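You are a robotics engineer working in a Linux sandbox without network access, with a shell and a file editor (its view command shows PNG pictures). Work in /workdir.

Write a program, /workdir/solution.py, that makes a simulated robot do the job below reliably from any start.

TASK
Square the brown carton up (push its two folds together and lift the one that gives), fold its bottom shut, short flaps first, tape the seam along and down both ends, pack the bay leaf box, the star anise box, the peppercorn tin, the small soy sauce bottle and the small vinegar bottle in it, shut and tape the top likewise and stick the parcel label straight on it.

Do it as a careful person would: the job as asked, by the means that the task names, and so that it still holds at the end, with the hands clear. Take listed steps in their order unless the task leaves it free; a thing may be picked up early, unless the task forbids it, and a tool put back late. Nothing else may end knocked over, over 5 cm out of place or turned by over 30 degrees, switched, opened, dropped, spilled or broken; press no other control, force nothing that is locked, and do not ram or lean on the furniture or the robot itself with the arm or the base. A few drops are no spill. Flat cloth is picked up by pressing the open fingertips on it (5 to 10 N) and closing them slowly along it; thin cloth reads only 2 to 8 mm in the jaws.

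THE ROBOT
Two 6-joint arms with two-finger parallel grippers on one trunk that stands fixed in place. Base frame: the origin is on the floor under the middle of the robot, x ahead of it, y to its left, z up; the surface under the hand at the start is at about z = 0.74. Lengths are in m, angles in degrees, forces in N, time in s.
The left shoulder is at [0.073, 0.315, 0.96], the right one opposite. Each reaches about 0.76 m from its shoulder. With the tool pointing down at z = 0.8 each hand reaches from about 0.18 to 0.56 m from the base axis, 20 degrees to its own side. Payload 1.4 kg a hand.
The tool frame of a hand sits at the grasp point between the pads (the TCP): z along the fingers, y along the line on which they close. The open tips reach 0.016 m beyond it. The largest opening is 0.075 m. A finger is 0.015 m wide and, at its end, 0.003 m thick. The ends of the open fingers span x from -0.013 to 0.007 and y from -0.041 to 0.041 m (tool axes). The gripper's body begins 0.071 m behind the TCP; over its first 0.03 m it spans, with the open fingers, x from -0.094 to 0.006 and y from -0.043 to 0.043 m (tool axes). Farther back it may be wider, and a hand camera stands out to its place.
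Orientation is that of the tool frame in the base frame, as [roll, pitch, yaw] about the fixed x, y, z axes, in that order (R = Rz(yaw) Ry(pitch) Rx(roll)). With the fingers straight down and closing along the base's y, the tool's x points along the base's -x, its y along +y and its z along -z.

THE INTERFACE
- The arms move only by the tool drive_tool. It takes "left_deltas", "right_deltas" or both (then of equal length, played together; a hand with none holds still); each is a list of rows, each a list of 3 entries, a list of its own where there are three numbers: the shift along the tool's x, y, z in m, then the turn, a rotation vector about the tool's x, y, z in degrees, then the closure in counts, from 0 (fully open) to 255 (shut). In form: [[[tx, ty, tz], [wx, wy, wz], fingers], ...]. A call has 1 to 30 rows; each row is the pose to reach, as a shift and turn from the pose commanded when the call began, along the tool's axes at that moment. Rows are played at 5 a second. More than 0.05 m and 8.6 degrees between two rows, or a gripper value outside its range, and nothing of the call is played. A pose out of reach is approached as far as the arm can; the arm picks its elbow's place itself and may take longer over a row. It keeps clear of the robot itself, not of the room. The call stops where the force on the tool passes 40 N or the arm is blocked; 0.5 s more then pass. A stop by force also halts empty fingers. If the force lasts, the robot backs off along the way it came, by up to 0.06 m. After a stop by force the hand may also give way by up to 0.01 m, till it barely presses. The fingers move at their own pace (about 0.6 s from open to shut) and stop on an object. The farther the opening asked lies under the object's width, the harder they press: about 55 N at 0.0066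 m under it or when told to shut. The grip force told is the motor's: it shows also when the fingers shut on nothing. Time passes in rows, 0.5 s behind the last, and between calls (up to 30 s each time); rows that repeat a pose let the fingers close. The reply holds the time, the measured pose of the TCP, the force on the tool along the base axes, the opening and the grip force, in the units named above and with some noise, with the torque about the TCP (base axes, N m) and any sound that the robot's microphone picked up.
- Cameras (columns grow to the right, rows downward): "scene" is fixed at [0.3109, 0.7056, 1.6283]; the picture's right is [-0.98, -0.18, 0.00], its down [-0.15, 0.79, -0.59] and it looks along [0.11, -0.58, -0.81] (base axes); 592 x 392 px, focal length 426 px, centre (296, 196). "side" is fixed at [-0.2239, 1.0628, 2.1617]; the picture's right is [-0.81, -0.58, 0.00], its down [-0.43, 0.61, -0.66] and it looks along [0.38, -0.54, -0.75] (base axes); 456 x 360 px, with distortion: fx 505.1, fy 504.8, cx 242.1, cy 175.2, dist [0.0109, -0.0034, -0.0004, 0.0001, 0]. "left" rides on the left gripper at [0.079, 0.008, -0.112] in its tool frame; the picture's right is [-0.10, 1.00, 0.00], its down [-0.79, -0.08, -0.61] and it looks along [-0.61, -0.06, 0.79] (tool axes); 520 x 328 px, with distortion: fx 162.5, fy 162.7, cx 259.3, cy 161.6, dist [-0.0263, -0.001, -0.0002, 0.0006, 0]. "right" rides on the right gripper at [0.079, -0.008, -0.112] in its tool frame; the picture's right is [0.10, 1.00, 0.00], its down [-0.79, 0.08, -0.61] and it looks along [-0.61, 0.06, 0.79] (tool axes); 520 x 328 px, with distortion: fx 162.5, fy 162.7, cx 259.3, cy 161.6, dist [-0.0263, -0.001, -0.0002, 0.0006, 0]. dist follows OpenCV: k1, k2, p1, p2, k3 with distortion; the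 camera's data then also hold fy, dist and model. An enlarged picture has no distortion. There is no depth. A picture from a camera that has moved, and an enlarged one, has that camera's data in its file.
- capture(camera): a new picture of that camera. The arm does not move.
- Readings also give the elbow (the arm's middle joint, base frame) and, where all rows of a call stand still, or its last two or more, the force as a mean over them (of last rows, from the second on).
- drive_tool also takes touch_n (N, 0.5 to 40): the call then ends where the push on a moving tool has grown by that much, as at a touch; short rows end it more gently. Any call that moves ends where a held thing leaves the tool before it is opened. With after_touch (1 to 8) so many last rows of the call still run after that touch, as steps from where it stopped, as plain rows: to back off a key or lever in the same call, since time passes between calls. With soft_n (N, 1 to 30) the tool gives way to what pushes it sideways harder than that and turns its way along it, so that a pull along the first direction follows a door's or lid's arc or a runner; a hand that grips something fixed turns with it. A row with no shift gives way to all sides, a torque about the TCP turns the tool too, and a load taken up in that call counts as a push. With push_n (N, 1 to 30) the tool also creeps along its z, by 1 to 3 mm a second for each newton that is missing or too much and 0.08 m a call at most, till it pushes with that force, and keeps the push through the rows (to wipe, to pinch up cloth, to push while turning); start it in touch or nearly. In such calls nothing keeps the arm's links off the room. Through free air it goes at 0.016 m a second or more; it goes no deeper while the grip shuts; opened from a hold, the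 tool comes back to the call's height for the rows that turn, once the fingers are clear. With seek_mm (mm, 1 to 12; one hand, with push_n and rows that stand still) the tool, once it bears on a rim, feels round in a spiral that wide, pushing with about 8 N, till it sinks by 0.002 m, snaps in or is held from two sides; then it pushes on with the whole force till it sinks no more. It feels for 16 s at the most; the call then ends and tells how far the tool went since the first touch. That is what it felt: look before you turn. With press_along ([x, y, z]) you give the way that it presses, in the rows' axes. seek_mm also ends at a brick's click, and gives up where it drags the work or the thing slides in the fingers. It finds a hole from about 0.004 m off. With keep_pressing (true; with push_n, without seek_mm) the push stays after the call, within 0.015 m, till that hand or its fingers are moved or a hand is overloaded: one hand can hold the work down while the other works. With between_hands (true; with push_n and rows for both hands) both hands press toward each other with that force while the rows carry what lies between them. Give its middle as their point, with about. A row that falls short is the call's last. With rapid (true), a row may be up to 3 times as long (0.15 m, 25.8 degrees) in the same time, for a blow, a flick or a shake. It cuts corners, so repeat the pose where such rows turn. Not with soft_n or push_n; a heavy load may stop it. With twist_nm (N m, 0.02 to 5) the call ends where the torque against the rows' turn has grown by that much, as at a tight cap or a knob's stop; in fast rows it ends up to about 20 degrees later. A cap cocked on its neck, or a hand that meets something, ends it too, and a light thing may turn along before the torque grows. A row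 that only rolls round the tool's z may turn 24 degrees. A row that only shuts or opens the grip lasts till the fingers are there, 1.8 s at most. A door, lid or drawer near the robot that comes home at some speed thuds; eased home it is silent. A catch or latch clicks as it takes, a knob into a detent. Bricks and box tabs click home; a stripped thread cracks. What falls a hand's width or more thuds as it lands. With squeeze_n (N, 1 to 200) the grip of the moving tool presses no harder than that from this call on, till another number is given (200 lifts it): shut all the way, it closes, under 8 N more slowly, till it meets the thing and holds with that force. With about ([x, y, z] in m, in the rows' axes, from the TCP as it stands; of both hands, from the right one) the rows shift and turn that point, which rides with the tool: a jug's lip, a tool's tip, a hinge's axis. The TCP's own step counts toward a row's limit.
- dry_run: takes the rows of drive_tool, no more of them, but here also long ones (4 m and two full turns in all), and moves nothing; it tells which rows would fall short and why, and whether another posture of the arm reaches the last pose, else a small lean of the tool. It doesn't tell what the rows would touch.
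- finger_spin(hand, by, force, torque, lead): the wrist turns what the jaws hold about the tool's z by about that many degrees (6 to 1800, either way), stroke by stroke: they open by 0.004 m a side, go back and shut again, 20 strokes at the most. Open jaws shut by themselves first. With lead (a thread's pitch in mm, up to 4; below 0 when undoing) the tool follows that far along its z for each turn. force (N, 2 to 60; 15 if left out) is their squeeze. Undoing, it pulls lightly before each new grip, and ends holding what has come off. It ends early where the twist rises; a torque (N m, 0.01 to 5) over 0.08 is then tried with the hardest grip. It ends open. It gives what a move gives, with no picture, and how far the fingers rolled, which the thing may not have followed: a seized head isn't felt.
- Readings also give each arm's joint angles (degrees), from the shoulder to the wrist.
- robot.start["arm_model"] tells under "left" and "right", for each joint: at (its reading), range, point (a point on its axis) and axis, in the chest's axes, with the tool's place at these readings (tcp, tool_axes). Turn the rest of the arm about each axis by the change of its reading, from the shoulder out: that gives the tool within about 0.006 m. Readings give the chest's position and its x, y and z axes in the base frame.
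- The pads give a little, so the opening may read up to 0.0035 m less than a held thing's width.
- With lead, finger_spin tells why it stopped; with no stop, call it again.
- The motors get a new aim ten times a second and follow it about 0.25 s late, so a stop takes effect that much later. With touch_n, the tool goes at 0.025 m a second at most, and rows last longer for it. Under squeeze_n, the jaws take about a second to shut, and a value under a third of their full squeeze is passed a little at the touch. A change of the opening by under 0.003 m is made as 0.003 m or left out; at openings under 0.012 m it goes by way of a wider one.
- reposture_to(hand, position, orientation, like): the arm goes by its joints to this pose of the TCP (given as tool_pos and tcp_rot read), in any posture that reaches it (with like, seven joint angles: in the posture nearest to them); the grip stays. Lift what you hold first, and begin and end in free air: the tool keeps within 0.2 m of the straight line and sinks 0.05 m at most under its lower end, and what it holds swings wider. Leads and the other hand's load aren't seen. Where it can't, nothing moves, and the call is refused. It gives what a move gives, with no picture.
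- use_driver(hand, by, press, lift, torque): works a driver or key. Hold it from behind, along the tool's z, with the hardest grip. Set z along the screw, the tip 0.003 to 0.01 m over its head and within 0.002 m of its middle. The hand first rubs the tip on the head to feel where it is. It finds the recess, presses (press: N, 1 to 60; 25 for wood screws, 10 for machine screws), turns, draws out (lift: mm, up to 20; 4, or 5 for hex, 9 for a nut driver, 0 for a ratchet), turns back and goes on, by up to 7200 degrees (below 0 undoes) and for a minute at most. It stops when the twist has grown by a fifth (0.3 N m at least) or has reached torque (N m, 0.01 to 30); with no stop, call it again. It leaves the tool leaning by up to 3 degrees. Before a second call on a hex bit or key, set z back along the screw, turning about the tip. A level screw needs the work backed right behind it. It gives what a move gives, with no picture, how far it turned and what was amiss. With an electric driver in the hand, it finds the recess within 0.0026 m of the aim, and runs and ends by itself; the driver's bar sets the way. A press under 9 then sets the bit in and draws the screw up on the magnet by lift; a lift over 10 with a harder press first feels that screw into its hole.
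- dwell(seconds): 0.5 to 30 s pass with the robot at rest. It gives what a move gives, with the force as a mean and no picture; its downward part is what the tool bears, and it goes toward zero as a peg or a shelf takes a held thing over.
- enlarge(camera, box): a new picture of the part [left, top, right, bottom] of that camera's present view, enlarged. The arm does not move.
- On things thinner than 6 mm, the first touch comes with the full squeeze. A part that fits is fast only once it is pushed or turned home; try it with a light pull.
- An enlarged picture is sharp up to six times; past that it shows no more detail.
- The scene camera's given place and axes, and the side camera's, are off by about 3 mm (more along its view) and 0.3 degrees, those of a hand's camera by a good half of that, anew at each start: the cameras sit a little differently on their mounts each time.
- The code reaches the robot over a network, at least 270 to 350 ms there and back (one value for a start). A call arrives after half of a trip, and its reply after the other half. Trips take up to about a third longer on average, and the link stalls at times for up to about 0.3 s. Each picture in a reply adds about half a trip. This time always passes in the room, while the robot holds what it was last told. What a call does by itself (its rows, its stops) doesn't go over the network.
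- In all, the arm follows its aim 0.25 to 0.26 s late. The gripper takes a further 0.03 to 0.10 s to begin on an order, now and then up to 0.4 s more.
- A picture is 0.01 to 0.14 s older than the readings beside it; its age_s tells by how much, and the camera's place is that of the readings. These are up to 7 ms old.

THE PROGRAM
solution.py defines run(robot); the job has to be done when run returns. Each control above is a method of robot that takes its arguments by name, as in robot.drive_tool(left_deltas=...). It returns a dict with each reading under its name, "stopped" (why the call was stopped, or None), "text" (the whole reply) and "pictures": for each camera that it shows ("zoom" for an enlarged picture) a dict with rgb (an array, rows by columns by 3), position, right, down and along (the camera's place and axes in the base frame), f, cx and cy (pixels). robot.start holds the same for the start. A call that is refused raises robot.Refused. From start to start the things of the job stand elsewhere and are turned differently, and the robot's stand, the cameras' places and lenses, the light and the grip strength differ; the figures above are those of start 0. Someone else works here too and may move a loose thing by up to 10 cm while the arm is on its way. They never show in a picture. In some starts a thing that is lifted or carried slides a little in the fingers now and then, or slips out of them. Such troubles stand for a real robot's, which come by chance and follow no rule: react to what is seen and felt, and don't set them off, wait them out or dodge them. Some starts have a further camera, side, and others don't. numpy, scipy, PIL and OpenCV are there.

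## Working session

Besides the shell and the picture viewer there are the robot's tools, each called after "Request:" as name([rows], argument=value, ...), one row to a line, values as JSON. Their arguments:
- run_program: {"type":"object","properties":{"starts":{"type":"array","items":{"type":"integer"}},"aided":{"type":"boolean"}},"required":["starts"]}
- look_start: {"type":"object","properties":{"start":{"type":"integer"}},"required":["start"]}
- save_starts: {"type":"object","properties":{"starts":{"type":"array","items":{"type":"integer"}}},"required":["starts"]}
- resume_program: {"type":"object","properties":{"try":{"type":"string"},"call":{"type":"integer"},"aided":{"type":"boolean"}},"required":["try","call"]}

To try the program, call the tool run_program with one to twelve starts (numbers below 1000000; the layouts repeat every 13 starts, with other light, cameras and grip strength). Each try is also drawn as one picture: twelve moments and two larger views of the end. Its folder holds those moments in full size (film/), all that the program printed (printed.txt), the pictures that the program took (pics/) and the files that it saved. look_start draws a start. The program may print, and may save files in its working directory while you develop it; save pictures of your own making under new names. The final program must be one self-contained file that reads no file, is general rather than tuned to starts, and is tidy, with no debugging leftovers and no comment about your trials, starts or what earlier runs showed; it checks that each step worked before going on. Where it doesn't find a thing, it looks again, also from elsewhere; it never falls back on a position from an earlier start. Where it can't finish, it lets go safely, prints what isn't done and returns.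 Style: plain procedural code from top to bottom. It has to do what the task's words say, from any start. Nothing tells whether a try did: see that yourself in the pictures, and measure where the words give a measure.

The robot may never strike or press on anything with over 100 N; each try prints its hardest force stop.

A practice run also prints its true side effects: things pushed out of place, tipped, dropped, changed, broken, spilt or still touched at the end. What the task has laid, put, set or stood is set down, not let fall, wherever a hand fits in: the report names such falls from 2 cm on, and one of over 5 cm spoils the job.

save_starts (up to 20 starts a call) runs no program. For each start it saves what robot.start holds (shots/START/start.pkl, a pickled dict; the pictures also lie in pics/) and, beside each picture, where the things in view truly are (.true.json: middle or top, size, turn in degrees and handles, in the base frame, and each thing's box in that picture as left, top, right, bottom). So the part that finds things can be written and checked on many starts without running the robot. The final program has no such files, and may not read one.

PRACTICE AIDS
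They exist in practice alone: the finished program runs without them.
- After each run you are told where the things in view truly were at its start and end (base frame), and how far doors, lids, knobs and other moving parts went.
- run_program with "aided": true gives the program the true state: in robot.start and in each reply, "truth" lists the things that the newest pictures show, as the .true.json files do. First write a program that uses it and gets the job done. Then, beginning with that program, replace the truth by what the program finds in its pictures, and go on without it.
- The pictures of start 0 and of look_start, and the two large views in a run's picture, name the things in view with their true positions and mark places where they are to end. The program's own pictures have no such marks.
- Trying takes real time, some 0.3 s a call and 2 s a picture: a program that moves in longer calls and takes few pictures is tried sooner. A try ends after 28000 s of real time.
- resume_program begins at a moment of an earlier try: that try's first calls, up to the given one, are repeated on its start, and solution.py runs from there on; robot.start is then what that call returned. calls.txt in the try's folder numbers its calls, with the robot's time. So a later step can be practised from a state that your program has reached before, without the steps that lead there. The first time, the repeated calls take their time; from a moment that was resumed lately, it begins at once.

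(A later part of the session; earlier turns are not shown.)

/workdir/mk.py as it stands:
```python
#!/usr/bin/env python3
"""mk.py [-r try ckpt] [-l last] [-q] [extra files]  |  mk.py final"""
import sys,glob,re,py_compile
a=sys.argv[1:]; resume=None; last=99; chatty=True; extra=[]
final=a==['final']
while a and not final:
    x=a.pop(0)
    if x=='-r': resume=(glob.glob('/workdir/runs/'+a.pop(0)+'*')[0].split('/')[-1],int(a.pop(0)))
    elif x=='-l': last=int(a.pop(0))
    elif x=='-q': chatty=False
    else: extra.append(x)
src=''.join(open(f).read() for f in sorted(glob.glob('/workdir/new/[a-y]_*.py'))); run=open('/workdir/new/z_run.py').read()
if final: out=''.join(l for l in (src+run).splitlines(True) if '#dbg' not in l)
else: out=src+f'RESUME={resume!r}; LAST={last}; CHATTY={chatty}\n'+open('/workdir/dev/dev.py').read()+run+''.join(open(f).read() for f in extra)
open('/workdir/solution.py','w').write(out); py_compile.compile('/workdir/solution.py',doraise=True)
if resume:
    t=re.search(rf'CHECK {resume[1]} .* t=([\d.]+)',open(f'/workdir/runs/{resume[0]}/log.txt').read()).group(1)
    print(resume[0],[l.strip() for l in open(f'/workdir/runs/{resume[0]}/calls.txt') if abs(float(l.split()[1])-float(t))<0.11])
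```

Request:
resume_program(try="118_start1009", call=366, aided=true)

```text
start 1009: the program crashed; ended at 1248 s after 272 calls; force stops 0; side effects: none; picture: runs/119_start1009/film.png
truly, at the start (base frame, m): brown carton middle [0.41, 0.2, 0.742], turned -90.0 degrees; bay leaf box middle [0.483, 0.465, 0.76], turned 18.0 degrees; brown carton inside top [0.365, 0.2, 0.818], turned -90.0 degrees; star anise box middle [0.443, 0.589, 0.764], turned 18.0 degrees; peppercorn tin middle [0.509, 0.652, 0.772], turned 18.0 degrees; small soy sauce bottle middle [0.575, 0.452, 0.784], turned 18.0 degrees; small vinegar bottle middle [0.543, 0.553, 0.784], turned 18.0 degrees; parcel label middle [0.389, -0.308, 0.815], turned -101.0 degrees; brown carton back bottom flap middle [0.321, 0.05, 0.751], turned to 0.0 degrees (shut 90.0, open 0.0); brown carton back wall middle [0.41, 0.05, 0.751], turned to 178.0 degrees (shut 90.0, open 0.0); red tape gun middle [0.409, -0.12, 0.769], turned -7.0 degrees; brown carton front bottom flap middle [0.321, 0.2, 0.742], turned to 0.0 degrees (shut 90.0, open 0.0); brown carton back top flap middle [0.499, 0.05, 0.751], turned to 0.0 degrees (shut 90.0, open 0.0); brown carton left bottom flap middle [0.325, 0.235, 0.748], turned to 0.0 degrees (shut 90.0, open 0.0); brown carton left wall middle [0.41, 0.235, 0.748], turned to 2.0 degrees (shut 90.0, open 0.0); brown carton front top flap middle [0.499, 0.2, 0.742], turned to 0.0 degrees (shut 90.0, open 0.0)
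truly, at the end (base frame, m): brown carton middle [0.276, 0.063, 0.792], turned 119.0 degrees; bay leaf box middle [0.392, 0.069, 0.763], turned -151.0 degrees; brown carton inside top [0.343, 0.101, 0.748], turned 119.0 degrees; star anise box middle [0.391, 0.06, 0.799], turned -151.0 degrees; peppercorn tin middle [0.332, 0.017, 0.775], turned -53.0 degrees; small soy sauce bottle middle [0.357, 0.126, 0.784], turned 169.0 degrees; small vinegar bottle middle [0.313, 0.093, 0.784], turned 0.0 degrees; parcel label middle [0.389, -0.308, 0.815], turned -101.0 degrees; brown carton right top flap middle [0.288, 0.2, 0.877], turned to -0.9 degrees (shut 90.0, open 0.0); brown carton right wall middle [0.289, 0.199, 0.792], turned to 89.5 degrees (shut 90.0, open 0.0); brown carton back top flap middle [0.409, 0.139, 0.881], turned to 1.1 degrees (shut 90.0, open 0.0); red tape gun middle [0.286, -0.465, 0.769], turned 30.0 degrees; label feeder middle [0.414, -0.313, 0.777], turned -101.0 degrees; brown carton front top flap middle [0.276, 0.064, 0.881], turned to 0.1 degrees (shut 90.0, open 0.0); brown carton right bottom flap middle [0.307, 0.166, 0.745], turned to 89.8 degrees (shut 90.0, open 0.0); brown carton back wall middle [0.41, 0.139, 0.792], turned to 90.5 degrees (shut 90.0, open 0.0)
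truly, parts that move: brown carton back bottom flap turns from 90 (shut) to 0 (open) degrees: 0 at the start, -2.3 to 90.3 on the way, 90.1 at the end; brown carton back wall turns from 90 (shut) to 0 (open) degrees: 178 at the start, 45 to 178 on the way, 90.5 at the end; brown carton front bottom flap turns from 90 (shut) to 0 (open) degrees: 0 at the start, -0.6 to 90.3 on the way, 90.1 at the end; brown carton back top flap turns from 90 (shut) to 0 (open) degrees: 0 at the start, 0 to 3.5 on the way, 1.1 at the end; brown carton left bottom flap turns from 90 (shut) to 0 (open) degrees: 0 at the start, 0 to 148.3 on the way, 89.8 at the end; brown carton left wall turns from 90 (shut) to 0 (open) degrees: 2 at the start, 2 to 135 on the way, 89.5 at the end; brown carton front top flap turns from 90 (shut) to 0 (open) degrees: 0 at the start, -1 to 1.8 on the way, 0.1 at the end; brown carton left top flap turns from 90 (shut) to 0 (open) degrees: 0 at the start, -0.2 to 0.4 on the way, -0.2 at the end
Traceback (most recent call last):
  File "solution.py", line 2843, in run
    print("The carton is packed, taped and labelled." if S["askew"] < 8 else "Not done: the label is on, but not straight.")
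                                                         ~^^^^^^^^^
KeyError: 'askew'
```

```bash
cd /workdir && cut -c1-200 runs/119_start1009/log.txt | head -60
```

```text
end place 0.46
nip room [np.float64(0.81), np.float64(0.67)]
carton [456 -123] moved [0 2] 0 0.20/0.43/347 miss [3 1] 1
nip [343 9 995] 8 [-14 3 4] [-5 -1 2]
carton [436 92] moved [-4 2] 1 0.21/0.45/201 0.09/0.03/260 0.10/0.16/253 miss [0 -1] 1
end grip right 0.7 [-77 20 106] [0. 0.342 -0.94 ] [380 0] 30
carton [436 93] moved [0 1] 0 0.25/0.51/354 miss [0 1] 1
pinch ('right', 0.0026, array([0, 0, -2])) c=[469 120 855] y=164 t=90 rw=90 B:r90,f90 T:l0,r1,f1,b1
carton [379 0] moved [-1 0] 1 0.27/0.55/394 0.10/0.11/266 miss [2 2] -0
stood c=[377 -2 748] y=211 t=90 lw=90 B:f90 T:l0,r1,f0,b1
place [0.34 0.103] 30 score 0.78
carton [379 -2] moved [0 -2] 0 0.25/0.52/414 miss [2 0] 0
pinch ('left', 0.0029, array([-1, -1, -2])) ('right', 0.0029, array([0, 1, -2])) c=[312 -41 792] y=211 t=90 lw=90 B:l90,r90 T:l-0,r-0,f0,b1
placed [340 103 792] 30 c=[338 101 748] y=209 t=90 lw=90 B:l90,r90 T:l-0,r-1,f0,b1
CHECK 6 turn it over t=917.5 cpu=17 19:43 181MB
take peppercorn tin score 1.0 tool [0.672 0.118 -0.731]
seen peppercorn tin [0.508 0.655 0.772] 0 0.97 miss [-1 3] -18 [0.68 0.65 0.65 0.64 0.47]
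took 0.0486 [1 -1 -1]
carton [339 102] moved [-1 0] 1 0.22/0.75/186 miss [2 1] 0
down 192 [1 3 -6] 0.0486
down 192 [-2 3 -7] 0.0486
down 144 [1 -2 11] 0.0486
put [-2 2 -2] 0.0486
in peppercorn tin [-4 8 -6] c=[337 101 748] y=209 t=90 lw=90 B:l90,f90 T:l-0,r-1,f0,b1
take small soy sauce bottle score 1.0 tool [0.565 -0.1 -0.819]
seen small soy sauce bottle [0.572 0.454 0.784] 0 0.97 miss [-3 2] -18 [0.68 0.68 0.67 0.66 0. ]
took 0.0416 [0 1 -1]
staging room 0.86
down 90 [-1 4 -7] 0.0416
down 40 [3 1 9] 0.0416
put [-1 0 -1] 0.0416
staging [401 325]
take small soy sauce bottle score 0.85 tool [0.021 -0.12 -0.993]
seen small soy sauce bottle [0.399 0.325 0.78 ] 0 0.88 miss [-4 0] 47 [0.45 0.45 0.45 0.45 0. ]
took 0.0 [1 1 -1]
seen small soy sauce bottle [0.467 0.284 0.78 ] 0 0.67 miss [-4 1] 38 [0.49 0.49 0. 0. -0.75]
take small soy sauce bottle score 0.79 tool [0.021 -0.12 -0.993]
seen small soy sauce bottle [0.468 0.284 0.78 ] 0 0.87 miss [-3 1] 38 [0.46 0.46 0.46 0. 0. ]
took 0.0253 [0 0 -1]
carton [339 101] moved [0 -2] 0 0.24/0.57/351 miss [2 0] 0
put [1 -1 0] 0.0253
in small soy sauce bottle [2 -1 -1] c=[337 101 748] y=209 t=90 rw=90 B: T:l-0,r-1,f0,b1
take bay leaf box score 0.75 tool [-0.2 0.611 -0.766]
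seen bay leaf box [0.48 0.469 0.76 ] 18 1.0 miss [-3 4] 0 [0.74 0.74 0.74 0.59 0.59]
took 0.047 [1 -1 -5]
carton [339 102] moved [0 1] 0 0.24/0.73/260 miss [2 1] 1
put [-3 3 -5] 0.047
in bay leaf box [0 7 -5] c=[337 101 748] y=209 t=90 lw=90 B:l90,b90 T:l-0,r-1,f0,b1
take star anise box score 0.66 tool [-0.193 0.613 -0.766]
seen star anise box [0.438 0.594 0.764] 18 0.8 miss [-5 5] 0 [0.61 0.61 0.57 0.55 0.27]
took 0.0442 [-1 0 -3]
carton [338 101] moved [0 -1] 0 0.25/0.57/259 miss [1 0] 0
down 125 [1 -2 6] 0.0442
put [-5 3 -4] 0.0442
in star anise box [-3 8 -4] c=[337 101 748] y=209 t=90 lw=90 B:l90,b90 T:l-0,r-1,f0,b1
take small vinegar bottle score 1.0 tool [0.664 -0.242 -0.707]
seen small vinegar bottle [0.542 0.555 0.784] 0 0.95 miss [-1 2] -18 [0.68 0.67 0.67 0.67 0.66]
took 0.0419 [-1 0 -2]
staging room 0.85
down 90 [-2 3 -6] 0.0419
```

```bash
cd /workdir && ./mk.py final && diff final_v2.py solution.py | cut -c1-220; grep -n "dbg\|log(\|shot(\|truth\|open(\|pickle" solution.py | head; python3 -m pyflakes solution.py 2>&1 | head
```

```text
429c429
<     """Makes up for the joints' friction until the tool rests at T."""
---
>     """Makes up for the joints' friction until the tool rests at T, but does not force it against what holds it up."""
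431,432c431,432
<         now, C = here(hand), told(hand)
<         if np.linalg.norm(apply(T, TIP) - apply(now, TIP)) < 0.002:
---
>         miss = apply(T, TIP) - apply(here(hand), TIP)
>         if np.linalg.norm(miss) < 0.002:
434c434,435
<         go(hand, moved(C, apply(T, TIP) - apply(now, TIP)))
---
>         lead = told(hand)[:3, 3] + miss - T[:3, 3]
>         go(hand, pose(T[:3, 3] + lead * min(1, 0.02 / (np.linalg.norm(lead) + 1e-6)), told(hand)[:3, :3]))
2086c2087
<     """Poses of the carton, just clear of the table, from lying on an end to standing at W."""
---
>     """Poses of the carton, just clear of the table, from lying on an end, or standing elsewhere, to standing at W."""
2090c2091
<         R = rot(UP, s * wrap(yaw_of(W) - yaw_of(B))) @ B[:3, :3] @ rot(X, 90 * s)
---
>         R = rot(UP, s * wrap(yaw_of(W) - yaw_of(B))) @ B[:3, :3] @ rot(X, 90 * s * (B[2, 2] < 0.5))
2132,2133c2133,2135
<         servo({hand: effort(moved(F @ T, off * out[hand]), -force * out[hand], np.cross(F[:3, :3] @ T[:3, :3] @ corner, -force * out[hand]), out[hand] * (force > 0), corner)
<                for hand, (T, corner) in grips.items()}, 0.012)
---
>         misses = servo({hand: effort(moved(F @ T, off * out[hand]), -force * out[hand], np.cross(F[:3, :3] @ T[:3, :3] @ corner, -force * out[hand]),
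>                                      out[hand] * (force > 0), corner) for hand, (T, corner) in grips.items()}, 0.012)
>         return np.mean([miss[2] for miss in misses.values()])
2136a2139
>     raised = 0.0
2138c2141,2144
<         nip(F, 8)
---
>         high = nip(moved(F, raised * UP), 8)
>         if high > 0.016:  # the carton holds the hands up, and bearing down on it would kick it away
>             raised += high - 0.008
>             S["trim"] = {hand: trim * (X + Y) for hand, trim in S["trim"].items()}
2140c2146
<         nip(way[-1], force, off)
---
>         nip(moved(way[-1], raised * UP), force, off)
2159c2165
<     """Lifts the carton so that it swings between the two pads, and lowers it onto its right end."""
---
>     """Lifts the carton so that it swings between the two pads, and lowers it onto its right end; it may go on over onto its bottom."""
2162a2169
>     S["other_ways"].append((moved(then, (ON_BOTTOM - ON_FLAPS) * UP), OPEN, SHUT))
2164c2171
<     if stands():
---
>     if S["upper"] == SHUT:
2169c2176
<     """Pinches a long flap of the carton that lies on its end, and stands it on its bottom."""
---
>     """Pinches a long flap of the carton and stands it on its bottom where both hands reach it."""
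2187c2194
<     if not stands():
---
>     if "landed" not in S:
2188a2196
>         S["landed"] = True
2398a2407
> LOWERING = [(0.085, 0.05), (0.06, 0.044), (0.04, 0.031), (0.025, 0.023), (0.012, 0.018), (0.004, 0.012), (0, 0.006), (0, 0)]
2419c2428
< def laying(option, height=0.0):
---
> def laying(option, height=0.0, ahead=0.0):
2423c2432
<     return moved(label_spot(turn - twist) @ label_grip(skew, flip, 26), (height + 0.004) * UP)
---
>     return label_spot(turn) @ placed(0, ahead, height + 0.011, -twist) @ label_grip(skew, flip, 20)
2426,2427c2435,2437
< def drawn_out(T, out, up):
<     return moved(T, up * UP - out * unit(T[:3, 2] * (X + Y)))
---
> def leaving(T):
>     """The tool's way off the end of the label."""
>     return [moved(T, up * UP - out * unit(T[:3, 2] * (X + Y))) for out, up in ((0.028, 0), (0.04, 0.04))]
2432c2442,2443
<     return [np.array([drawn_out(laying(option), out, up) for option in options]) for out, up in ((0, 0), (0, 0.07), (0.04, 0.04))]
---
>     ways = np.array([[laying(option), laying(option, *LOWERING[0]), *leaving(laying(option))] for option in options])
>     return ways.swapaxes(0, 1)
2482c2493
< def label_on(T, least):
---
> def label_on(T, least, hands=HANDS):
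2484c2495
<     found, score = find(glance(T[:3, 3], 0.12), HALF_LABEL_PROBES, T[2, 3], T[:2, 3] - 0.04, T[:2, 3] + 0.04, yaw_of(T) + np.arange(-24, 25, 6), 0.008)
---
>     found, score = find(glance(T[:3, 3], 0.12, hands), HALF_LABEL_PROBES, T[2, 3], T[:2, 3] - 0.04, T[:2, 3] + 0.04, yaw_of(T) + np.arange(-24, 25, 6), 0.008)
2517c2528
<         travel("right", S["things"]["carton"] @ laying(option, 0.085), room("label"))
---
>         travel("right", S["things"]["carton"] @ laying(option, *LOWERING[0]), room("label"))
2525,2526c2536,2537
< def lay_label(option):
<     """Lowers the label on its spot and shifts it there until it lies straight; the left hand holds it down while the right one lets go."""
---
> def lower_label(option):
>     """Lowers the label on its spot, drawing it back so that it cannot buckle; one that lies askew is raised a little and lowered anew."""
2528,2537c2539,2549
<         travel("right", S["things"]["carton"] @ laying(option, 0.085), room())
<     B = aimed = S["things"]["carton"]
<     for height in (0.085, 0.06, 0.04, 0.025, 0.012, 0.004, 0.0):
<         servo({"right": effort(B @ laying(option, height))})
<     spot = S["label spot"] = label_spot(option[3])
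<     S["load"]["right"], hold = None, holding(B, option)[0]
<     travel("left", moved(B @ hold, 0.05 * UP), room(), 0.0)
<     for _ in range(2):
<         lies = label_on(B @ spot, 0.8)
<         if lies is None or close(lies, B @ spot, 0.016, 5):
---
>         travel("right", S["things"]["carton"] @ laying(option, *LOWERING[0]), room())
>     S["label spot"], aimed = label_spot(option[3]), S["things"]["carton"]
>     for tries in range(3):
>         for stop in LOWERING[4:2:-1] + LOWERING[3:] if tries else LOWERING:
>             servo({"right": effort(aimed @ laying(option, *stop))})
>         if tries:
>             with contextlib.suppress(Trouble):
>                 find_carton(())
>         wanted = S["things"]["carton"] @ S["label spot"]
>         lies = label_on(wanted, 0.75, ())  # the right hand's camera sees its raised end at too flat an angle
>         if lies is None or close(lies, wanted, 0.018, 5):
2539,2545c2551,2557
<         aimed = B @ spot @ inv(lies) @ aimed
<         for height in (0.015, 0.015, 0.004, 0.0):
<             servo({"right": effort(aimed @ laying(option, height))})
<         with contextlib.suppress(Trouble):
<             find_carton(())
<         B = S["things"]["carton"]
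<     press_down(B @ hold, 9)
---
>         aimed = blend(aimed, wanted @ inv(lies) @ aimed, 0.7)
> 
> 
> def release_label(option):
>     """The left hand holds the label down while the right one lets it go."""
>     B, S["load"]["right"] = S["things"]["carton"], None
>     press_down(B @ holding(B, option)[0], 9)
2547c2559
<     go("right", drawn_out(told("right"), 0.028, 0), drawn_out(told("right"), 0.04, 0.04), step=0.006)
---
>     go("right", *leaving(told("right")), step=0.006)
2553c2565,2567
<         lay_label(take_label())
---
>         option = take_label()
>         lower_label(option)
>         release_label(option)
2573,2574c2587,2589
<     if lies is None or apart(lies, S["things"]["carton"] @ S["label spot"])[1] > 8:
<         raise Trouble("the label does not lie straight on the carton")
---
>     if lies is None:
>         raise Trouble("the label does not lie flat on the carton")
>     S["askew"] = apart(lies, S["things"]["carton"] @ S["label spot"])[1]
2628c2643
<     for tries in range(4):
---
>     for tries in range(6):
2647c2662
<     print("The carton is packed, taped and labelled.")
---
>     print("The carton is packed, taped and labelled." if S["askew"] < 8 else "Not done: the label is on, but not straight.")
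837:        logs = np.log(cv2.GaussianBlur(picture["rgb"].astype(np.float32), (0, 0), 0.7) + 8)
968:    light = seen * np.log(sample(picture["rgb"][..., 0].astype(np.float32), uv) + 8)
1215:        logs = np.log(cv2.GaussianBlur(picture["rgb"].astype(np.float32), (0, 0), 0.9) + 10)
1322:        logs = np.log(cv2.GaussianBlur(picture["rgb"].astype(np.float32), (0, 0), 1.2) + 5)
1362:    shade = np.log(cv2.GaussianBlur(picture["rgb"].max(2).astype(np.float32), (0, 0), 1) + 10)
python3.13: No module named pyflakes
```

```bash
cd /workdir && cp solution.py final_v3.py && cp -r new new_bak120 && md5sum solution.py
```

```text
9adc926c507330f7355bb66cce35dd0d  solution.py
```

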